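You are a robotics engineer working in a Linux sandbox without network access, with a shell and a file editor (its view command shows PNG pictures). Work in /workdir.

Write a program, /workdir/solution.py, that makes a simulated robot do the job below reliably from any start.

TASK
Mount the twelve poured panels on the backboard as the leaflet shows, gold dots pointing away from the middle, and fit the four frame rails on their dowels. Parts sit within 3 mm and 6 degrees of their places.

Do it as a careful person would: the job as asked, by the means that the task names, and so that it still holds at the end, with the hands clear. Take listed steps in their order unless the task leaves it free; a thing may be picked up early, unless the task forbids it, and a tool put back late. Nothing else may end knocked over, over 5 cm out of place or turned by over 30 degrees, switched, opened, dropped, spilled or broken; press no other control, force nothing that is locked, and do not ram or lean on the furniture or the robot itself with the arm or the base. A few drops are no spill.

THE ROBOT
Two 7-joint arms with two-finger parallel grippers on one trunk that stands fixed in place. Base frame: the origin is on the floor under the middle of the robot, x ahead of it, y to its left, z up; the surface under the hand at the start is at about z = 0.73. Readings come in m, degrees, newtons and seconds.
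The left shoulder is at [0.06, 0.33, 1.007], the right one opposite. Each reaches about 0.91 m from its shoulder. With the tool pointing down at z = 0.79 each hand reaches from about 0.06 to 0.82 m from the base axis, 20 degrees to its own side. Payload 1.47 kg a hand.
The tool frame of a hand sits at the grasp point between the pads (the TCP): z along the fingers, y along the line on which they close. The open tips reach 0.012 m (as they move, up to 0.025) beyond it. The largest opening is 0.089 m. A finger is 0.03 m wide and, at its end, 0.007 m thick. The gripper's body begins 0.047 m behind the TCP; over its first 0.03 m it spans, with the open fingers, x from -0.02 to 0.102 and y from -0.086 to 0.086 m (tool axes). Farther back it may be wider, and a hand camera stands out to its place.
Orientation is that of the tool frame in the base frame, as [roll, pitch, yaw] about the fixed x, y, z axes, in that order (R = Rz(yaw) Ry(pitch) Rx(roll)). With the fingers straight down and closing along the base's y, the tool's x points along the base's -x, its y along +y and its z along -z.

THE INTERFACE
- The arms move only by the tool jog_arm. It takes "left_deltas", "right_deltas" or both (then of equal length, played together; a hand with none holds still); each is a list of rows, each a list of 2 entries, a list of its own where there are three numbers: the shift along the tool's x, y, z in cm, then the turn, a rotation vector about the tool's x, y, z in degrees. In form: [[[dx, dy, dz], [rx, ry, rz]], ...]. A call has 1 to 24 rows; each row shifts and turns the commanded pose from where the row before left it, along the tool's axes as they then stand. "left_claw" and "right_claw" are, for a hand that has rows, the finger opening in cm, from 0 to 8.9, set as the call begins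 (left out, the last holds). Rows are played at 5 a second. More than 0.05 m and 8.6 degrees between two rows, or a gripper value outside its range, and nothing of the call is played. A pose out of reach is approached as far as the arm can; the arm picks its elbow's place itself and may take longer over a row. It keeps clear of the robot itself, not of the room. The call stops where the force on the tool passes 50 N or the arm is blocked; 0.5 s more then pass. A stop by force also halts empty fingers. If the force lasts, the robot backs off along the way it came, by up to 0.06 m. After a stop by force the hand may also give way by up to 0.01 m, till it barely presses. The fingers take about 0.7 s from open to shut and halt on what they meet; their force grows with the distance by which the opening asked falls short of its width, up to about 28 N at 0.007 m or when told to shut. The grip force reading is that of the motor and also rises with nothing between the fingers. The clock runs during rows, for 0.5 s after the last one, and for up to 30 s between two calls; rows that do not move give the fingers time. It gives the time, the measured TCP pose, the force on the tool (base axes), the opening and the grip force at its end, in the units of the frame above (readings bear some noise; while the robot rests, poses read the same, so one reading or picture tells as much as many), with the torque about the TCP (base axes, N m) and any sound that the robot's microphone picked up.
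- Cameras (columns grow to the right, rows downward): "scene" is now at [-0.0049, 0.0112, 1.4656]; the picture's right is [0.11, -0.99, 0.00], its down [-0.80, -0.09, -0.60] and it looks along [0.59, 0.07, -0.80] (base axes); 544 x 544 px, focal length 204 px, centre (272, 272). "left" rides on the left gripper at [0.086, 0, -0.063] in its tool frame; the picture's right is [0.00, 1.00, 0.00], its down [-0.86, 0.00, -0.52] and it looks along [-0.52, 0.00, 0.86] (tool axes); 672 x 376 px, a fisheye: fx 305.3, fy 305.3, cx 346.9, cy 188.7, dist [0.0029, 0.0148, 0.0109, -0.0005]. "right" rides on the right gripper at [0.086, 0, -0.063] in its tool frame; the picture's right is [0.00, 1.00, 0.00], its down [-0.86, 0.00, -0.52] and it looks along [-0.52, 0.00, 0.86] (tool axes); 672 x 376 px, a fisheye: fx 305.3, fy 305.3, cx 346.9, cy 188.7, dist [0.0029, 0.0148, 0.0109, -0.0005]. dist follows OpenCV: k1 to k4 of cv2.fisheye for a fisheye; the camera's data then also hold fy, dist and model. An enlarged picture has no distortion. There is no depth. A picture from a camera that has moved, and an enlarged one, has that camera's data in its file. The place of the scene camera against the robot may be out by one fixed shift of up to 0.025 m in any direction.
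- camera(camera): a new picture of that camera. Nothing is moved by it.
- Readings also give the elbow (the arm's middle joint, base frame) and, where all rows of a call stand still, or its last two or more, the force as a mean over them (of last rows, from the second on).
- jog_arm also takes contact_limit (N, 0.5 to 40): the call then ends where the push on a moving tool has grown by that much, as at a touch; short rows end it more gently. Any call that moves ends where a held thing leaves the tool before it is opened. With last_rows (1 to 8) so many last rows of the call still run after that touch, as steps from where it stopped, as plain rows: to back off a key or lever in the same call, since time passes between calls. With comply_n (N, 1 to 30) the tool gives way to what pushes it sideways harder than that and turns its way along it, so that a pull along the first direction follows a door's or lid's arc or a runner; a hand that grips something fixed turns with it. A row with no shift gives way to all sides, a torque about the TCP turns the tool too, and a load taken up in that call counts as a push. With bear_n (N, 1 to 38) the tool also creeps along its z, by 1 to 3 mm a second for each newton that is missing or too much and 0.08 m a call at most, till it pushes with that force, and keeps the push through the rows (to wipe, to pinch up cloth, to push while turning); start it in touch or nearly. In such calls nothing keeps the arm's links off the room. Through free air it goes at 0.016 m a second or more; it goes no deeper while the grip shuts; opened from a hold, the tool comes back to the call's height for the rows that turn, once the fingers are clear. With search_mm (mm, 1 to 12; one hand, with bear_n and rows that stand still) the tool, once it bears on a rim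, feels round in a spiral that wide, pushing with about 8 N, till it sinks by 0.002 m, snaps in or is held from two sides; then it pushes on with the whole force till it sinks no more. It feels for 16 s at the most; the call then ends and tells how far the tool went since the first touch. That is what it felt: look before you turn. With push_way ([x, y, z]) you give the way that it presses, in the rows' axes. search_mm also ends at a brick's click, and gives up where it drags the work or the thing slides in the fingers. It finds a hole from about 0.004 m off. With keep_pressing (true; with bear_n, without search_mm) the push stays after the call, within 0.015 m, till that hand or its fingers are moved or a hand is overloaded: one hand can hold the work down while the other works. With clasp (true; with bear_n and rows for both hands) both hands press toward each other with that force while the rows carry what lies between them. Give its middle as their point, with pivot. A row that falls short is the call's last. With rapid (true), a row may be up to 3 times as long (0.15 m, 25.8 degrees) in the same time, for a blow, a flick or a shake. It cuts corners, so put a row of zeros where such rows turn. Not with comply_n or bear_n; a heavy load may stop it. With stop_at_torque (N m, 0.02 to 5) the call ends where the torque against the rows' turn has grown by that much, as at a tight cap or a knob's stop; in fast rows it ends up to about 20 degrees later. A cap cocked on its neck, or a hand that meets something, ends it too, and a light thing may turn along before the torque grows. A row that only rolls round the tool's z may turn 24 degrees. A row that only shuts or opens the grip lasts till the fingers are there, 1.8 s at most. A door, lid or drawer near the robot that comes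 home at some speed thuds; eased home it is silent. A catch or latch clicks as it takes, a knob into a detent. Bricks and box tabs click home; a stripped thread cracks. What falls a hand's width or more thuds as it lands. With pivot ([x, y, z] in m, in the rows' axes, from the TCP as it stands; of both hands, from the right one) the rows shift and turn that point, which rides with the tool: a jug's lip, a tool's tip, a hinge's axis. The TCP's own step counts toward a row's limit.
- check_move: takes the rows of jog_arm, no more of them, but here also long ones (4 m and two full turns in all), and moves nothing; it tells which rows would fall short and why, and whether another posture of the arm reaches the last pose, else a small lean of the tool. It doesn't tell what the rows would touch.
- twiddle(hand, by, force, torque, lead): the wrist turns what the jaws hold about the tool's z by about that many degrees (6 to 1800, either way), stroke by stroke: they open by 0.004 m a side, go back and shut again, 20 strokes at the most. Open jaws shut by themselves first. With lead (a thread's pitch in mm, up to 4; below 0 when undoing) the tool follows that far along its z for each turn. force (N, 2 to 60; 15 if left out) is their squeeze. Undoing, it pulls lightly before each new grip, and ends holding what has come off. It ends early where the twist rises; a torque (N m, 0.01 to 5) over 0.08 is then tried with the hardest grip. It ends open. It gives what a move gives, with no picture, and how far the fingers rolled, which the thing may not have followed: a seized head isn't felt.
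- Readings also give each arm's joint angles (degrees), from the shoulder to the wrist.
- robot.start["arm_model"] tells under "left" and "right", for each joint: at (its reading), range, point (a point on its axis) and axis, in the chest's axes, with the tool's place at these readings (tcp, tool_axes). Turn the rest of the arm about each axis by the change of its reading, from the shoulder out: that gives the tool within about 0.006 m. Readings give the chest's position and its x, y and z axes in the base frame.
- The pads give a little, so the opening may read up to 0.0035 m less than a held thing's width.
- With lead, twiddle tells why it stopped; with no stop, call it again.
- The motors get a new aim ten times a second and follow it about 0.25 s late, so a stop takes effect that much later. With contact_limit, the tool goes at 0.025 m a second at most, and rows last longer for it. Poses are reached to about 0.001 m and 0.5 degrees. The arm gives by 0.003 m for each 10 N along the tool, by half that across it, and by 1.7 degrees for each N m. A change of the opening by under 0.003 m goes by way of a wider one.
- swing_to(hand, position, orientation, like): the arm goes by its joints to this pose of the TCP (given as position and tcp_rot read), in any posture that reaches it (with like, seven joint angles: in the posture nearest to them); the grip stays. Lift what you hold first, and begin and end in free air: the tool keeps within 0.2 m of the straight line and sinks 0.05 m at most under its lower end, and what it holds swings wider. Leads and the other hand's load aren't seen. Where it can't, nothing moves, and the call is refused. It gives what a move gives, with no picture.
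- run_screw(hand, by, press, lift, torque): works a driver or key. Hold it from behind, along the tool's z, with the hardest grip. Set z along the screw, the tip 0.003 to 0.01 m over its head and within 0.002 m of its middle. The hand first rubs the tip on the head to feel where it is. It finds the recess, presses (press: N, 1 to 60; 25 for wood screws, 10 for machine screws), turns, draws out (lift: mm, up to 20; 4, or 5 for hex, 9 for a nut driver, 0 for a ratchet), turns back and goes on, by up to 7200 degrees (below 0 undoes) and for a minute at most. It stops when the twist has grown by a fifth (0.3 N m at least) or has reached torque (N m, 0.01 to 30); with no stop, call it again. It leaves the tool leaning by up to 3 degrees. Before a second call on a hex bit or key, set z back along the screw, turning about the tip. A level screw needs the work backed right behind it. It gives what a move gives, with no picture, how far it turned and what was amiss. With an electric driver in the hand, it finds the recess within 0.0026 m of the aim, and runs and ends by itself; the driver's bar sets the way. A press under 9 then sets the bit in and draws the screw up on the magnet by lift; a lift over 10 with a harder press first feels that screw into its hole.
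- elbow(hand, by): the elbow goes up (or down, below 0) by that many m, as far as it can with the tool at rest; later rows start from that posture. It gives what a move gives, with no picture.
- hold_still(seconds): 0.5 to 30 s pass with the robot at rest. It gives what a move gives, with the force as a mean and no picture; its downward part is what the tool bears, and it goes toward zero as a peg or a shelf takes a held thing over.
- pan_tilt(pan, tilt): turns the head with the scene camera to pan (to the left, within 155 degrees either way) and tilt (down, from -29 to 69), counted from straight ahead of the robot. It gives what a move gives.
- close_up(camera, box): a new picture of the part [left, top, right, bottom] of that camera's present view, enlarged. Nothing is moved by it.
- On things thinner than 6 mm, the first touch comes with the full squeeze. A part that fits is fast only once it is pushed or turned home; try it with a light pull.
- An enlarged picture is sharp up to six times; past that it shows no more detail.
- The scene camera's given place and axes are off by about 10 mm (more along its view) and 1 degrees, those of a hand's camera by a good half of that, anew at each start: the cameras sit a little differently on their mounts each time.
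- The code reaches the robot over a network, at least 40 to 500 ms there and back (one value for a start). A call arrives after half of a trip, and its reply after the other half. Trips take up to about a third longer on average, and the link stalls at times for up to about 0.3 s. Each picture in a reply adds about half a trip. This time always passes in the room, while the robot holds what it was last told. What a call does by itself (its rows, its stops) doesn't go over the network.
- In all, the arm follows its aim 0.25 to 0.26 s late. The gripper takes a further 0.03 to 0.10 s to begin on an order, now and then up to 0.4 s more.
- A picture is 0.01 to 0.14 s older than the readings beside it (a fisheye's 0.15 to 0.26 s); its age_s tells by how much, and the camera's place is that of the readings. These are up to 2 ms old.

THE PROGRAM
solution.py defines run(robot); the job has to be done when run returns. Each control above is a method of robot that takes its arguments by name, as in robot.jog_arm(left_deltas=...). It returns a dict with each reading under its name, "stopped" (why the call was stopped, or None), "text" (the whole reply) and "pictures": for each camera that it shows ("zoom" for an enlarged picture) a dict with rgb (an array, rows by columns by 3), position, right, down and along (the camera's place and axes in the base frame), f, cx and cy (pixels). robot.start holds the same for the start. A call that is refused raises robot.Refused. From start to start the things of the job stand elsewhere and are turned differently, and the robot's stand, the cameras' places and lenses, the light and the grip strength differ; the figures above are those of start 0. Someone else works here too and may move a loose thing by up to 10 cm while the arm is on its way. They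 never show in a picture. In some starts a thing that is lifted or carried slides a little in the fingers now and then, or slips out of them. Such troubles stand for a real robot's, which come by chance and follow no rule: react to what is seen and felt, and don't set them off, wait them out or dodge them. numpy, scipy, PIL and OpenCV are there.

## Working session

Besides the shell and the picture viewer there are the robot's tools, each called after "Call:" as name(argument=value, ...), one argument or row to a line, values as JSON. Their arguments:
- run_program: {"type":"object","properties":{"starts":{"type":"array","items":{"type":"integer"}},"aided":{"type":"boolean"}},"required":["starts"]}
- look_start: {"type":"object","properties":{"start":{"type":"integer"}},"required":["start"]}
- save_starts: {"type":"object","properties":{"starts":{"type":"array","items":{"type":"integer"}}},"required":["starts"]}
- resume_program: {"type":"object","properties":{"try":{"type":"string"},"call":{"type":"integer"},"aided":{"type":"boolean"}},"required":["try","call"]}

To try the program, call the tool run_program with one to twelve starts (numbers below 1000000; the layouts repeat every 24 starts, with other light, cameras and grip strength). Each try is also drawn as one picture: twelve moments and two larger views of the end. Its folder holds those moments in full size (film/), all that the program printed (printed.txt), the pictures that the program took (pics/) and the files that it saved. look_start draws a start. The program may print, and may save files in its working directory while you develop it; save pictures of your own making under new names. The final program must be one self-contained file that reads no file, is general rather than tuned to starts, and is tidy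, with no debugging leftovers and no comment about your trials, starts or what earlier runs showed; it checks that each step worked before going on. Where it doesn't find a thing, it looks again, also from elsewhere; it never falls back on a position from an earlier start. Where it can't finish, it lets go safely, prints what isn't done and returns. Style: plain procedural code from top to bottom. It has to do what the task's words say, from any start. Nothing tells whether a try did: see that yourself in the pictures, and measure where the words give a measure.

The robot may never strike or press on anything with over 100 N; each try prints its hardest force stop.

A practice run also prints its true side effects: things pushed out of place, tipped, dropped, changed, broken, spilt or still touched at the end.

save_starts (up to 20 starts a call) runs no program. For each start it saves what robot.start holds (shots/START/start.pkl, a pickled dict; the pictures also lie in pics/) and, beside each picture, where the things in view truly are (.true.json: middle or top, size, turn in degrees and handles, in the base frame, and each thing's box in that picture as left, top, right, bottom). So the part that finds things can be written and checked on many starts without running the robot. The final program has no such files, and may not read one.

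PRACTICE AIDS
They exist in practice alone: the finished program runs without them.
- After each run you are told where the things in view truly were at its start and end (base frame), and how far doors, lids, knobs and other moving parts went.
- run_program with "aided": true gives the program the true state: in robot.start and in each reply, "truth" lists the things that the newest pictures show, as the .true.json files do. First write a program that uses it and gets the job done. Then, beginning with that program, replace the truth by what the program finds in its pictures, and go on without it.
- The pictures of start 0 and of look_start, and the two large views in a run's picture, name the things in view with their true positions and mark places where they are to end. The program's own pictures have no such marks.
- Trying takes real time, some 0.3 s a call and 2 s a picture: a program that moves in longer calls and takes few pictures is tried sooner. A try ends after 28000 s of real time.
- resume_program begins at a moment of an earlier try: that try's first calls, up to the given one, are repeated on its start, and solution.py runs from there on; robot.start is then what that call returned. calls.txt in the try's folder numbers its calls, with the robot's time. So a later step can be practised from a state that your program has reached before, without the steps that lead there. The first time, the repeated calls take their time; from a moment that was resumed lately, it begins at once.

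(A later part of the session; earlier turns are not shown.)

Call:
run_program(
  starts=[120,121,123,124,126,128,130,132,134,137,140,142],
  aided=true,
)

```text
start 120: the program ran to its end; ended at 1478 s after 757 calls; force stops 0; side effects: none; picture: runs/018_start120/film.png
truly, at the start (base frame, m): purple poured panel middle [0.318, -0.347, 0.749], turned 146.0 degrees; blue poured panel middle [0.314, 0.429, 0.749], turned -174.0 degrees; teal poured panel middle [0.465, -0.3, 0.749], turned -94.0 degrees; green poured panel middle [0.648, 0.385, 0.744], turned -126.0 degrees; pink poured panel middle [0.597, -0.372, 0.749], turned -142.0 degrees; black poured panel middle [0.475, 0.338, 0.749], turned 7.0 degrees; white poured panel middle [0.398, -0.211, 0.749], turned -90.0 degrees; yellow poured panel middle [0.553, 0.306, 0.749], turned 146.0 degrees; red poured panel middle [0.417, 0.5, 0.747], turned 52.0 degrees; orange poured panel middle [0.567, -0.282, 0.749], turned 161.0 degrees; brown poured panel middle [0.481, 0.413, 0.749], turned -175.0 degrees; grey poured panel middle [0.496, -0.399, 0.747], turned 52.0 degrees; long frame rail middle [0.31, 0.215, 0.755], turned -90.0 degrees; long frame rail middle [0.31, -0.115, 0.755], turned -90.0 degrees; short frame rail middle [0.48, 0.25, 0.755], turned 0.0 degrees; short frame rail middle [0.48, -0.15, 0.755], turned 0.0 degrees
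truly, at the end (base frame, m): purple poured panel middle [0.56, 0.146, 0.759], turned -90.0 degrees; blue poured panel middle [0.56, 0.083, 0.759], turned -90.0 degrees; teal poured panel middle [0.56, 0.019, 0.759], turned -90.0 degrees; green poured panel middle [0.56, -0.045, 0.759], turned -90.0 degrees; pink poured panel middle [0.496, 0.147, 0.759], turned -90.0 degrees; black poured panel middle [0.496, 0.082, 0.759], turned -90.0 degrees; white poured panel middle [0.496, 0.019, 0.759], turned -90.0 degrees; yellow poured panel middle [0.496, -0.046, 0.759], turned -90.0 degrees; red poured panel middle [0.432, 0.147, 0.759], turned -90.0 degrees; orange poured panel middle [0.431, 0.083, 0.759], turned -90.0 degrees; brown poured panel middle [0.431, 0.019, 0.759], turned -90.0 degrees; grey poured panel middle [0.431, -0.045, 0.759], turned -90.0 degrees; long frame rail middle [0.387, 0.05, 0.765], turned -90.0 degrees; long frame rail middle [0.604, 0.05, 0.765], turned -90.0 degrees; short frame rail middle [0.496, 0.19, 0.765], turned 180.0 degrees; short frame rail middle [0.496, -0.09, 0.765], turned 0.0 degrees
The panels and the rails are in their places.

start 121: the program did not end by itself; ended at 145 s after 92 calls; force stops 0; side effects: none; picture: runs/018_start121/film.png
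truly, at the start (base frame, m): purple poured panel middle [0.57, -0.323, 0.749], turned 77.0 degrees; blue poured panel middle [0.588, 0.533, 0.749], turned -1.0 degrees; teal poured panel middle [0.751, -0.104, 0.749], turned 4.0 degrees; green poured panel middle [0.787, 0.371, 0.745], turned 131.0 degrees; pink poured panel middle [0.555, -0.215, 0.749], turned -160.0 degrees; black poured panel middle [0.596, 0.442, 0.749], turned -56.0 degrees; white poured panel middle [0.747, -0.193, 0.749], turned -160.0 degrees; yellow poured panel middle [0.762, 0.474, 0.749], turned 26.0 degrees; red poured panel middle [0.677, 0.546, 0.747], turned 4.0 degrees; orange poured panel middle [0.644, -0.173, 0.749], turned -23.0 degrees; brown poured panel middle [0.498, 0.484, 0.749], turned 153.0 degrees; grey poured panel middle [0.45, -0.309, 0.749], turned -158.0 degrees; long frame rail middle [0.551, 0.36, 0.755], turned 6.0 degrees; long frame rail middle [0.46, -0.065, 0.755], turned -90.0 degrees; short frame rail middle [0.63, 0.3, 0.755], turned 0.0 degrees; short frame rail middle [0.712, -0.316, 0.755], turned -2.0 degrees
truly, at the end (base frame, m): purple poured panel middle [0.57, -0.323, 0.749], turned 77.0 degrees; blue poured panel middle [0.588, 0.533, 0.749], turned -1.0 degrees; teal poured panel middle [0.751, -0.104, 0.749], turned 4.0 degrees; green poured panel middle [0.787, 0.371, 0.745], turned 131.0 degrees; pink poured panel middle [0.555, -0.215, 0.749], turned -160.0 degrees; black poured panel middle [0.596, 0.442, 0.749], turned -56.0 degrees; white poured panel middle [0.747, -0.193, 0.749], turned -160.0 degrees; yellow poured panel middle [0.762, 0.474, 0.749], turned 26.0 degrees; red poured panel middle [0.677, 0.546, 0.747], turned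 4.0 degrees; orange poured panel middle [0.644, -0.173, 0.749], turned -23.0 degrees; brown poured panel middle [0.498, 0.484, 0.749], turned 153.0 degrees; grey poured panel middle [0.45, -0.309, 0.749], turned -158.0 degrees; long frame rail middle [0.551, 0.36, 0.755], turned 6.0 degrees; long frame rail middle [0.46, -0.065, 0.755], turned -90.0 degrees; short frame rail middle [0.63, 0.3, 0.755], turned 0.0 degrees; short frame rail middle [0.712, -0.316, 0.755], turned -2.0 degrees

start 123: the program ran to its end; ended at 1881 s after 888 calls; force stops 0; side effects: none; picture: runs/018_start123/film.png
truly, at the start (base frame, m): purple poured panel middle [0.547, -0.38, 0.749], turned -77.0 degrees; blue poured panel middle [0.6, 0.315, 0.749], turned 2.0 degrees; teal poured panel middle [0.377, -0.375, 0.749], turned -101.0 degrees; green poured panel middle [0.701, 0.35, 0.744], turned 143.0 degrees; pink poured panel middle [0.631, -0.216, 0.749], turned 146.0 degrees; black poured panel middle [0.336, 0.433, 0.749], turned -24.0 degrees; white poured panel middle [0.652, -0.381, 0.749], turned 11.0 degrees; yellow poured panel middle [0.595, 0.444, 0.749], turned -84.0 degrees; red poured panel middle [0.413, 0.395, 0.749], turned -90.0 degrees; orange poured panel middle [0.7, -0.302, 0.744], turned 31.0 degrees; brown poured panel middle [0.464, 0.499, 0.747], turned -166.0 degrees; grey poured panel middle [0.514, -0.3, 0.749], turned -14.0 degrees; long frame rail middle [0.36, 0.215, 0.755], turned -90.0 degrees; long frame rail middle [0.36, -0.115, 0.755], turned -90.0 degrees; short frame rail middle [0.53, 0.25, 0.755], turned 0.0 degrees; short frame rail middle [0.482, -0.174, 0.755], turned -6.0 degrees
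truly, at the end (base frame, m): purple poured panel middle [0.61, 0.146, 0.759], turned -90.0 degrees; blue poured panel middle [0.61, 0.082, 0.759], turned -90.0 degrees; teal poured panel middle [0.609, 0.018, 0.759], turned -90.0 degrees; green poured panel middle [0.61, -0.046, 0.759], turned -90.0 degrees; pink poured panel middle [0.546, 0.146, 0.759], turned -90.0 degrees; black poured panel middle [0.546, 0.082, 0.759], turned -90.0 degrees; white poured panel middle [0.546, 0.017, 0.759], turned -90.0 degrees; yellow poured panel middle [0.545, -0.046, 0.759], turned -90.0 degrees; red poured panel middle [0.482, 0.145, 0.759], turned -90.0 degrees; orange poured panel middle [0.482, 0.082, 0.759], turned -90.0 degrees; brown poured panel middle [0.481, 0.018, 0.759], turned -90.0 degrees; grey poured panel middle [0.482, -0.047, 0.759], turned -90.0 degrees; long frame rail middle [0.654, 0.049, 0.765], turned 90.0 degrees; long frame rail middle [0.437, 0.05, 0.765], turned 90.0 degrees; short frame rail middle [0.546, 0.189, 0.765], turned 180.0 degrees; short frame rail middle [0.546, -0.09, 0.765], turned 180.0 degrees
panel 1 of row 3: it didn't come up in the fingers
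panel 2 of row 3: it doesn't lie in the fingers as it should
panel 2 of row 3: the right hand was stopped: stopped (right hand): the held thing left the tool; the commanded pose is now the measured one
panel 3 of row 3: the fingers didn't close on it
the right rail: it isn't where it was
The panels and the rails are in their places.

start 124: the program ran to its end; ended at 1742 s after 815 calls; force stops 0; side effects: none; picture: runs/018_start124/film.png
truly, at the start (base frame, m): purple poured panel middle [0.738, -0.119, 0.744], turned 1.0 degrees; blue poured panel middle [0.393, 0.513, 0.749], turned -165.0 degrees; teal poured panel middle [0.553, -0.121, 0.749], turned -84.0 degrees; green poured panel middle [0.483, 0.517, 0.749], turned 168.0 degrees; pink poured panel middle [0.639, -0.28, 0.749], turned 83.0 degrees; black poured panel middle [0.559, 0.417, 0.749], turned 21.0 degrees; white poured panel middle [0.732, -0.198, 0.746], turned 75.0 degrees; yellow poured panel middle [0.692, 0.544, 0.749], turned 156.0 degrees; red poured panel middle [0.578, 0.57, 0.749], turned 17.0 degrees; orange poured panel middle [0.482, -0.225, 0.749], turned -88.0 degrees; brown poured panel middle [0.657, 0.426, 0.749], turned -53.0 degrees; grey poured panel middle [0.48, -0.115, 0.749], turned -177.0 degrees; long frame rail middle [0.364, 0.237, 0.744], turned 92.0 degrees; long frame rail middle [0.39, -0.137, 0.755], turned 96.0 degrees; short frame rail middle [0.452, 0.194, 0.755], turned -88.0 degrees; short frame rail middle [0.58, -0.05, 0.755], turned 0.0 degrees
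truly, at the end (base frame, m): purple poured panel middle [0.66, 0.246, 0.759], turned -90.0 degrees; blue poured panel middle [0.66, 0.182, 0.759], turned -90.0 degrees; teal poured panel middle [0.66, 0.119, 0.759], turned -90.0 degrees; green poured panel middle [0.66, 0.054, 0.759], turned -90.0 degrees; pink poured panel middle [0.596, 0.247, 0.759], turned -90.0 degrees; black poured panel middle [0.596, 0.183, 0.759], turned -90.0 degrees; white poured panel middle [0.596, 0.118, 0.759], turned -90.0 degrees; yellow poured panel middle [0.596, 0.054, 0.759], turned -90.0 degrees; red poured panel middle [0.532, 0.247, 0.759], turned -90.0 degrees; orange poured panel middle [0.532, 0.183, 0.759], turned -90.0 degrees; brown poured panel middle [0.532, 0.119, 0.759], turned -90.0 degrees; grey poured panel middle [0.532, 0.054, 0.759], turned -90.0 degrees; long frame rail middle [0.488, 0.15, 0.765], turned -90.0 degrees; long frame rail middle [0.704, 0.15, 0.765], turned 90.0 degrees; short frame rail middle [0.596, 0.29, 0.765], turned 180.0 degrees; short frame rail middle [0.596, 0.01, 0.765], turned 180.0 degrees
panel 3 of row 2: the right hand was stopped: stopped (right hand): the held thing left the tool; the commanded pose is now the measured one
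The panels and the rails are in their places.

start 126: the program ran to its end; ended at 1594 s after 851 calls; force stops 0; side effects: none; picture: runs/018_start126/film.png
truly, at the start (base frame, m): purple poured panel middle [0.596, -0.35, 0.749], turned 98.0 degrees; blue poured panel middle [0.735, 0.424, 0.749], turned 161.0 degrees; teal poured panel middle [0.813, -0.402, 0.749], turned -33.0 degrees; green poured panel middle [0.659, 0.447, 0.747], turned -102.0 degrees; pink poured panel middle [0.689, -0.371, 0.749], turned -17.0 degrees; black poured panel middle [0.653, 0.347, 0.749], turned -173.0 degrees; white poured panel middle [0.849, -0.274, 0.744], turned -30.0 degrees; yellow poured panel middle [0.568, 0.312, 0.749], turned -45.0 degrees; red poured panel middle [0.718, 0.276, 0.749], turned -8.0 degrees; orange poured panel middle [0.677, -0.448, 0.747], turned 172.0 degrees; brown poured panel middle [0.556, 0.412, 0.749], turned 120.0 degrees; grey poured panel middle [0.584, -0.432, 0.749], turned 162.0 degrees; long frame rail middle [0.51, 0.165, 0.755], turned -90.0 degrees; long frame rail middle [0.51, -0.165, 0.755], turned -90.0 degrees; short frame rail middle [0.849, 0.319, 0.751], turned -61.0 degrees; short frame rail middle [0.68, -0.2, 0.755], turned 0.0 degrees
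truly, at the end (base frame, m): purple poured panel middle [0.759, 0.097, 0.759], turned -90.0 degrees; blue poured panel middle [0.759, 0.033, 0.759], turned -90.0 degrees; teal poured panel middle [0.759, -0.032, 0.759], turned -90.0 degrees; green poured panel middle [0.759, -0.095, 0.759], turned -90.0 degrees; pink poured panel middle [0.695, 0.097, 0.759], turned -90.0 degrees; black poured panel middle [0.695, 0.032, 0.759], turned -90.0 degrees; white poured panel middle [0.695, -0.032, 0.759], turned -90.0 degrees; yellow poured panel middle [0.695, -0.096, 0.759], turned -90.0 degrees; red poured panel middle [0.631, 0.096, 0.759], turned -88.0 degrees; orange poured panel middle [0.631, 0.032, 0.759], turned -90.0 degrees; brown poured panel middle [0.631, -0.032, 0.759], turned -90.0 degrees; grey poured panel middle [0.631, -0.096, 0.759], turned -90.0 degrees; long frame rail middle [0.587, 0.0, 0.765], turned 90.0 degrees; long frame rail middle [0.803, 0.001, 0.765], turned -90.0 degrees; short frame rail middle [0.696, -0.14, 0.765], turned 0.0 degrees; short frame rail middle [0.695, 0.14, 0.765], turned 0.0 degrees
The panels and the rails are in their places.

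start 128: the program ran to its end; ended at 1869 s after 866 calls; force stops 0; side effects: none; picture: runs/018_start128/film.png
truly, at the start (base frame, m): purple poured panel middle [0.582, -0.306, 0.749], turned -75.0 degrees; blue poured panel middle [0.835, 0.266, 0.746], turned 18.0 degrees; teal poured panel middle [0.71, -0.451, 0.747], turned 123.0 degrees; green poured panel middle [0.702, 0.448, 0.747], turned 98.0 degrees; pink poured panel middle [0.577, -0.225, 0.749], turned -107.0 degrees; black poured panel middle [0.749, 0.321, 0.749], turned 113.0 degrees; white poured panel middle [0.76, -0.358, 0.749], turned -161.0 degrees; yellow poured panel middle [0.843, 0.354, 0.744], turned 88.0 degrees; red poured panel middle [0.665, 0.265, 0.749], turned -94.0 degrees; orange poured panel middle [0.762, -0.234, 0.749], turned -175.0 degrees; brown poured panel middle [0.598, 0.428, 0.749], turned 161.0 degrees; grey poured panel middle [0.482, -0.36, 0.749], turned -9.0 degrees; long frame rail middle [0.51, 0.165, 0.755], turned -90.0 degrees; long frame rail middle [0.51, -0.165, 0.755], turned -90.0 degrees; short frame rail middle [0.68, 0.2, 0.755], turned 0.0 degrees; short frame rail middle [0.819, -0.262, 0.755], turned -88.0 degrees
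truly, at the end (base frame, m): purple poured panel middle [0.76, 0.095, 0.759], turned -90.0 degrees; blue poured panel middle [0.759, 0.031, 0.759], turned -90.0 degrees; teal poured panel middle [0.759, -0.033, 0.759], turned -90.0 degrees; green poured panel middle [0.759, -0.097, 0.759], turned -90.0 degrees; pink poured panel middle [0.696, 0.096, 0.759], turned -90.0 degrees; black poured panel middle [0.696, 0.031, 0.759], turned -90.0 degrees; white poured panel middle [0.695, -0.033, 0.759], turned -91.0 degrees; yellow poured panel middle [0.695, -0.096, 0.759], turned -90.0 degrees; red poured panel middle [0.632, 0.096, 0.759], turned -90.0 degrees; orange poured panel middle [0.631, 0.032, 0.759], turned -90.0 degrees; brown poured panel middle [0.631, -0.032, 0.759], turned -90.0 degrees; grey poured panel middle [0.631, -0.096, 0.759], turned -90.0 degrees; long frame rail middle [0.803, -0.002, 0.765], turned -90.0 degrees; long frame rail middle [0.586, -0.001, 0.772], turned 90.0 degrees; short frame rail middle [0.696, 0.139, 0.765], turned 180.0 degrees; short frame rail middle [0.695, -0.141, 0.765], turned 0.0 degrees
The panels and the rails are in their places.

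start 130: the program ran to its end; ended at 1610 s after 835 calls; force stops 0; side effects: none; picture: runs/018_start130/film.png
truly, at the start (base frame, m): purple poured panel middle [0.762, -0.403, 0.749], turned 79.0 degrees; blue poured panel middle [0.677, 0.427, 0.749], turned 102.0 degrees; teal poured panel middle [0.675, -0.346, 0.749], turned -147.0 degrees; green poured panel middle [0.47, 0.371, 0.749], turned 59.0 degrees; pink poured panel middle [0.538, -0.271, 0.749], turned 139.0 degrees; black poured panel middle [0.626, 0.294, 0.749], turned -77.0 degrees; white poured panel middle [0.631, -0.435, 0.749], turned -59.0 degrees; yellow poured panel middle [0.509, 0.448, 0.746], turned -87.0 degrees; red poured panel middle [0.731, 0.258, 0.749], turned -156.0 degrees; orange poured panel middle [0.753, -0.255, 0.749], turned -76.0 degrees; brown poured panel middle [0.778, 0.345, 0.747], turned 59.0 degrees; grey poured panel middle [0.519, -0.432, 0.749], turned 99.0 degrees; long frame rail middle [0.46, 0.165, 0.755], turned -90.0 degrees; long frame rail middle [0.46, -0.165, 0.755], turned -90.0 degrees; short frame rail middle [0.63, 0.2, 0.755], turned 0.0 degrees; short frame rail middle [0.63, -0.2, 0.755], turned 0.0 degrees
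truly, at the end (base frame, m): purple poured panel middle [0.71, 0.095, 0.759], turned -90.0 degrees; blue poured panel middle [0.71, 0.032, 0.759], turned -90.0 degrees; teal poured panel middle [0.71, -0.032, 0.759], turned -90.0 degrees; green poured panel middle [0.71, -0.096, 0.759], turned -90.0 degrees; pink poured panel middle [0.646, 0.096, 0.759], turned -90.0 degrees; black poured panel middle [0.646, 0.032, 0.759], turned -90.0 degrees; white poured panel middle [0.646, -0.032, 0.759], turned -90.0 degrees; yellow poured panel middle [0.646, -0.096, 0.759], turned -90.0 degrees; red poured panel middle [0.582, 0.096, 0.759], turned -90.0 degrees; orange poured panel middle [0.582, 0.032, 0.759], turned -90.0 degrees; brown poured panel middle [0.582, -0.032, 0.759], turned -90.0 degrees; grey poured panel middle [0.581, -0.096, 0.759], turned -90.0 degrees; long frame rail middle [0.754, 0.0, 0.765], turned -90.0 degrees; long frame rail middle [0.538, 0.0, 0.765], turned 90.0 degrees; short frame rail middle [0.646, 0.14, 0.765], turned 0.0 degrees; short frame rail middle [0.645, -0.14, 0.765], turned 180.0 degrees
panel 4 of row 3: it didn't come up in the fingers
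The panels and the rails are in their places.

start 132: the program ran to its end; ended at 1808 s after 867 calls; force stops 0; side effects: none; picture: runs/018_start132/film.png
truly, at the start (base frame, m): purple poured panel middle [0.661, -0.216, 0.749], turned -21.0 degrees; blue poured panel middle [0.755, 0.532, 0.749], turned 72.0 degrees; teal poured panel middle [0.838, -0.2, 0.745], turned 128.0 degrees; green poured panel middle [0.505, 0.511, 0.749], turned -84.0 degrees; pink poured panel middle [0.826, -0.118, 0.747], turned 87.0 degrees; black poured panel middle [0.591, 0.451, 0.749], turned -37.0 degrees; white poured panel middle [0.789, -0.317, 0.749], turned -50.0 degrees; yellow poured panel middle [0.698, 0.424, 0.749], turned 8.0 degrees; red poured panel middle [0.778, 0.369, 0.749], turned -148.0 degrees; orange poured panel middle [0.604, -0.332, 0.749], turned 174.0 degrees; brown poured panel middle [0.649, 0.529, 0.749], turned 177.0 degrees; grey poured panel middle [0.58, -0.165, 0.749], turned -177.0 degrees; long frame rail middle [0.51, 0.265, 0.755], turned -90.0 degrees; long frame rail middle [0.483, -0.188, 0.755], turned -98.0 degrees; short frame rail middle [0.68, 0.3, 0.755], turned 0.0 degrees; short frame rail middle [0.68, -0.1, 0.755], turned 0.0 degrees
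truly, at the end (base frame, m): purple poured panel middle [0.76, 0.197, 0.759], turned -90.0 degrees; blue poured panel middle [0.759, 0.133, 0.759], turned -90.0 degrees; teal poured panel middle [0.759, 0.069, 0.759], turned -90.0 degrees; green poured panel middle [0.76, 0.004, 0.759], turned -89.0 degrees; pink poured panel middle [0.696, 0.197, 0.759], turned -90.0 degrees; black poured panel middle [0.695, 0.133, 0.759], turned -90.0 degrees; white poured panel middle [0.695, 0.069, 0.759], turned -90.0 degrees; yellow poured panel middle [0.696, 0.005, 0.759], turned -90.0 degrees; red poured panel middle [0.631, 0.197, 0.759], turned -90.0 degrees; orange poured panel middle [0.632, 0.133, 0.759], turned -90.0 degrees; brown poured panel middle [0.631, 0.069, 0.759], turned -90.0 degrees; grey poured panel middle [0.632, 0.004, 0.759], turned -90.0 degrees; long frame rail middle [0.588, 0.1, 0.765], turned -90.0 degrees; long frame rail middle [0.804, 0.101, 0.765], turned -90.0 degrees; short frame rail middle [0.696, 0.24, 0.765], turned 0.0 degrees; short frame rail middle [0.696, -0.039, 0.765], turned 0.0 degrees
panel 1 of row 1: the fingers didn't close on it
The panels and the rails are in their places.

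start 134: the program ran to its end; ended at 1800 s after 935 calls; force stops 0; side effects: none; picture: runs/018_start134/film.png
truly, at the start (base frame, m): purple poured panel middle [0.8, -0.156, 0.738], turned 3.0 degrees; blue poured panel middle [0.791, 0.387, 0.745], turned 113.0 degrees; teal poured panel middle [0.491, -0.323, 0.749], turned 62.0 degrees; green poured panel middle [0.756, 0.523, 0.749], turned -81.0 degrees; pink poured panel middle [0.53, -0.25, 0.749], turned -177.0 degrees; black poured panel middle [0.542, 0.302, 0.749], turned -158.0 degrees; white poured panel middle [0.7, -0.25, 0.749], turned -88.0 degrees; yellow poured panel middle [0.674, 0.348, 0.749], turned 169.0 degrees; red poured panel middle [0.766, 0.294, 0.749], turned 91.0 degrees; orange poured panel middle [0.687, -0.129, 0.749], turned 123.0 degrees; brown poured panel middle [0.572, 0.442, 0.749], turned 152.0 degrees; grey poured panel middle [0.565, -0.159, 0.749], turned 132.0 degrees; long frame rail middle [0.46, 0.265, 0.755], turned -90.0 degrees; long frame rail middle [0.409, -0.072, 0.744], turned 92.0 degrees; short frame rail middle [0.555, 0.536, 0.755], turned 14.0 degrees; short frame rail middle [0.681, -0.322, 0.755], turned -167.0 degrees
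truly, at the end (base frame, m): purple poured panel middle [0.71, 0.195, 0.759], turned -90.0 degrees; blue poured panel middle [0.71, 0.131, 0.759], turned -90.0 degrees; teal poured panel middle [0.709, 0.068, 0.759], turned -90.0 degrees; green poured panel middle [0.709, 0.003, 0.759], turned -90.0 degrees; pink poured panel middle [0.646, 0.196, 0.759], turned -90.0 degrees; black poured panel middle [0.645, 0.132, 0.759], turned -90.0 degrees; white poured panel middle [0.646, 0.068, 0.759], turned -90.0 degrees; yellow poured panel middle [0.646, 0.004, 0.759], turned -90.0 degrees; red poured panel middle [0.582, 0.196, 0.759], turned -90.0 degrees; orange poured panel middle [0.582, 0.132, 0.759], turned -90.0 degrees; brown poured panel middle [0.581, 0.069, 0.759], turned -90.0 degrees; grey poured panel middle [0.581, 0.004, 0.759], turned -90.0 degrees; long frame rail middle [0.538, 0.101, 0.765], turned -90.0 degrees; long frame rail middle [0.754, 0.1, 0.765], turned 90.0 degrees; short frame rail middle [0.646, 0.24, 0.765], turned 0.0 degrees; short frame rail middle [0.645, -0.04, 0.765], turned 0.0 degrees
panel 1 of row 2: the fingers didn't close on it
panel 1 of row 2: it can't be set down as it is held
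panel 1 of row 2: it can't be set down as it is held
panel 3 of row 3: it didn't come up in the fingers
The panels and the rails are in their places.

start 137: the program ran to its end; ended at 2009 s after 1002 calls; force stops 0; side effects: none; picture: runs/018_start137/film.png
truly, at the start (base frame, m): purple poured panel middle [0.577, -0.256, 0.749], turned 176.0 degrees; blue poured panel middle [0.797, 0.412, 0.744], turned -33.0 degrees; teal poured panel middle [0.63, -0.347, 0.747], turned 17.0 degrees; green poured panel middle [0.752, 0.53, 0.749], turned 154.0 degrees; pink poured panel middle [0.522, -0.333, 0.749], turned -143.0 degrees; black poured panel middle [0.53, 0.365, 0.749], turned -87.0 degrees; white poured panel middle [0.703, -0.275, 0.749], turned -97.0 degrees; yellow poured panel middle [0.618, 0.512, 0.749], turned 126.0 degrees; red poured panel middle [0.65, 0.351, 0.749], turned 5.0 degrees; orange poured panel middle [0.753, -0.156, 0.749], turned -103.0 degrees; brown poured panel middle [0.529, 0.495, 0.749], turned -156.0 degrees; grey poured panel middle [0.549, -0.175, 0.749], turned 3.0 degrees; long frame rail middle [0.412, 0.351, 0.739], turned 89.0 degrees; long frame rail middle [0.46, -0.065, 0.755], turned -90.0 degrees; short frame rail middle [0.626, 0.273, 0.755], turned -179.0 degrees; short frame rail middle [0.63, -0.1, 0.755], turned 0.0 degrees
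truly, at the end (base frame, m): purple poured panel middle [0.71, 0.195, 0.759], turned -90.0 degrees; blue poured panel middle [0.709, 0.132, 0.759], turned -90.0 degrees; teal poured panel middle [0.71, 0.067, 0.759], turned -90.0 degrees; green poured panel middle [0.71, 0.004, 0.759], turned -90.0 degrees; pink poured panel middle [0.646, 0.195, 0.759], turned -90.0 degrees; black poured panel middle [0.645, 0.131, 0.759], turned -90.0 degrees; white poured panel middle [0.646, 0.067, 0.759], turned -90.0 degrees; yellow poured panel middle [0.645, 0.004, 0.759], turned -90.0 degrees; red poured panel middle [0.581, 0.196, 0.759], turned -90.0 degrees; orange poured panel middle [0.581, 0.131, 0.759], turned -90.0 degrees; brown poured panel middle [0.581, 0.068, 0.759], turned -90.0 degrees; grey poured panel middle [0.582, 0.003, 0.759], turned -91.0 degrees; long frame rail middle [0.538, 0.1, 0.765], turned 90.0 degrees; long frame rail middle [0.754, 0.099, 0.765], turned -90.0 degrees; short frame rail middle [0.646, -0.04, 0.765], turned 0.0 degrees; short frame rail middle [0.646, 0.239, 0.765], turned 180.0 degrees
panel 1 of row 3: the fingers didn't close on it
the right rail: a finger met something on the way down
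The panels and the rails are in their places.

start 140: the program ran to its end; ended at 1778 s after 911 calls; force stops 0; side effects: none; picture: runs/018_start140/film.png
truly, at the start (base frame, m): purple poured panel middle [0.567, -0.154, 0.749], turned 161.0 degrees; blue poured panel middle [0.664, 0.476, 0.749], turned -178.0 degrees; teal poured panel middle [0.483, -0.388, 0.749], turned -8.0 degrees; green poured panel middle [0.579, 0.435, 0.749], turned -160.0 degrees; pink poured panel middle [0.48, -0.3, 0.749], turned -177.0 degrees; black poured panel middle [0.583, 0.322, 0.749], turned -142.0 degrees; white poured panel middle [0.612, -0.287, 0.749], turned -110.0 degrees; yellow poured panel middle [0.705, 0.404, 0.749], turned 102.0 degrees; red poured panel middle [0.395, 0.439, 0.749], turned -116.0 degrees; orange poured panel middle [0.733, -0.209, 0.746], turned 35.0 degrees; brown poured panel middle [0.481, 0.474, 0.749], turned 81.0 degrees; grey poured panel middle [0.486, -0.172, 0.749], turned 54.0 degrees; long frame rail middle [0.41, 0.215, 0.755], turned -90.0 degrees; long frame rail middle [0.402, -0.225, 0.755], turned -84.0 degrees; short frame rail middle [0.58, 0.25, 0.755], turned 0.0 degrees; short frame rail middle [0.651, -0.425, 0.739], turned 2.0 degrees
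truly, at the end (base frame, m): purple poured panel middle [0.659, 0.146, 0.759], turned -90.0 degrees; blue poured panel middle [0.66, 0.082, 0.759], turned -90.0 degrees; teal poured panel middle [0.659, 0.018, 0.759], turned -90.0 degrees; green poured panel middle [0.66, -0.046, 0.759], turned -90.0 degrees; pink poured panel middle [0.596, 0.146, 0.759], turned -90.0 degrees; black poured panel middle [0.596, 0.082, 0.759], turned -90.0 degrees; white poured panel middle [0.596, 0.018, 0.759], turned -90.0 degrees; yellow poured panel middle [0.596, -0.046, 0.759], turned -90.0 degrees; red poured panel middle [0.531, 0.146, 0.759], turned -90.0 degrees; orange poured panel middle [0.532, 0.082, 0.759], turned -90.0 degrees; brown poured panel middle [0.531, 0.018, 0.759], turned -90.0 degrees; grey poured panel middle [0.532, -0.046, 0.759], turned -90.0 degrees; long frame rail middle [0.488, 0.05, 0.765], turned 90.0 degrees; long frame rail middle [0.704, 0.05, 0.765], turned -90.0 degrees; short frame rail middle [0.596, 0.19, 0.765], turned 180.0 degrees; short frame rail middle [0.596, -0.09, 0.765], turned 0.0 degrees
the right rail: a finger met something on the way down
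the right rail: a finger met something on the way down
The panels and the rails are in their places.

start 142: the program ran to its end; ended at 1557 s after 861 calls; force stops 0; side effects: none; picture: runs/018_start142/film.png
truly, at the start (base frame, m): purple poured panel middle [0.584, -0.198, 0.749], turned -177.0 degrees; blue poured panel middle [0.615, 0.247, 0.749], turned 100.0 degrees; teal poured panel middle [0.623, -0.333, 0.749], turned -156.0 degrees; green poured panel middle [0.525, 0.333, 0.749], turned 85.0 degrees; pink poured panel middle [0.778, -0.315, 0.746], turned 90.0 degrees; black poured panel middle [0.441, 0.446, 0.749], turned -118.0 degrees; white poured panel middle [0.541, -0.309, 0.749], turned 94.0 degrees; yellow poured panel middle [0.721, 0.484, 0.749], turned -141.0 degrees; red poured panel middle [0.59, 0.483, 0.749], turned 96.0 degrees; orange poured panel middle [0.702, -0.314, 0.749], turned 9.0 degrees; brown poured panel middle [0.741, 0.282, 0.749], turned -177.0 degrees; grey poured panel middle [0.45, -0.314, 0.749], turned 33.0 degrees; long frame rail middle [0.46, 0.215, 0.755], turned -90.0 degrees; long frame rail middle [0.46, -0.115, 0.755], turned -90.0 degrees; short frame rail middle [0.806, 0.418, 0.739], turned 83.0 degrees; short frame rail middle [0.63, -0.15, 0.755], turned 0.0 degrees
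truly, at the end (base frame, m): purple poured panel middle [0.71, 0.146, 0.759], turned -90.0 degrees; blue poured panel middle [0.71, 0.082, 0.759], turned -90.0 degrees; teal poured panel middle [0.71, 0.018, 0.759], turned -90.0 degrees; green poured panel middle [0.71, -0.046, 0.759], turned -92.0 degrees; pink poured panel middle [0.646, 0.147, 0.759], turned -90.0 degrees; black poured panel middle [0.646, 0.082, 0.759], turned -90.0 degrees; white poured panel middle [0.646, 0.019, 0.759], turned -90.0 degrees; yellow poured panel middle [0.646, -0.046, 0.759], turned -90.0 degrees; red poured panel middle [0.582, 0.146, 0.759], turned -90.0 degrees; orange poured panel middle [0.582, 0.082, 0.759], turned -90.0 degrees; brown poured panel middle [0.581, 0.018, 0.759], turned -90.0 degrees; grey poured panel middle [0.582, -0.045, 0.759], turned -90.0 degrees; long frame rail middle [0.537, 0.05, 0.765], turned -90.0 degrees; long frame rail middle [0.754, 0.05, 0.765], turned 90.0 degrees; short frame rail middle [0.646, -0.09, 0.765], turned -180.0 degrees; short frame rail middle [0.646, 0.19, 0.765], turned 180.0 degrees
The panels and the rails are in their places.
```

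```bash
cd /workdir; wc -l src/*.py; ls runs | tail -20; cat runs/018_start121/printed.txt; tail -30 runs/018_start121/calls.txt; ls runs/018_start121; tail -20 runs/018_start121/log.txt
```

```text
   71 src/p0_head.py
  288 src/p1_geo.py
  294 src/p2_move.py
  130 src/p3a_board.py
  156 src/p3b_see.py
  130 src/p3c_rails.py
  105 src/p3d_survey.py
  222 src/p4_plan.py
  262 src/p5_hand.py
  164 src/p6_job.py
 1822 total
017_start107
017_start109
017_start110
017_start112
017_start114
017_start115
017_start117
017_start119
018_start120
018_start121
018_start123
018_start124
018_start126
018_start128
018_start130
018_start132
018_start134
018_start137
018_start140
018_start142
63 108.9 s close_up
64 110.3 s swing_to
65 111.7 s swing_to
66 113.5 s jog_arm
67 113.5 s close_up
68 114.7 s swing_to
69 116.4 s jog_arm
70 116.5 s close_up
71 117.9 s swing_to
72 119.0 s swing_to
73 120.7 s jog_arm
74 120.8 s close_up
75 123.2 s swing_to
76 124.2 s swing_to
77 125.8 s swing_to
78 127.5 s swing_to
79 128.8 s swing_to
80 130.6 s jog_arm
81 130.6 s close_up
82 132.7 s swing_to
83 134.1 s swing_to
84 136.0 s jog_arm
85 136.0 s close_up
86 137.9 s swing_to
87 139.6 s jog_arm
88 139.7 s close_up
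89 141.9 s swing_to
90 143.0 s swing_to
91 144.7 s jog_arm
92 144.8 s close_up
calls.txt
film
film.png
log.txt
pics
printed.txt
solution.py
    91 board [645.2, 99.6, 750.8, -0.0, -0.0, -0.2]
   100 leaflet [295.6, -15.3, 98.6, 0.3, -59.8, 0.8]
```

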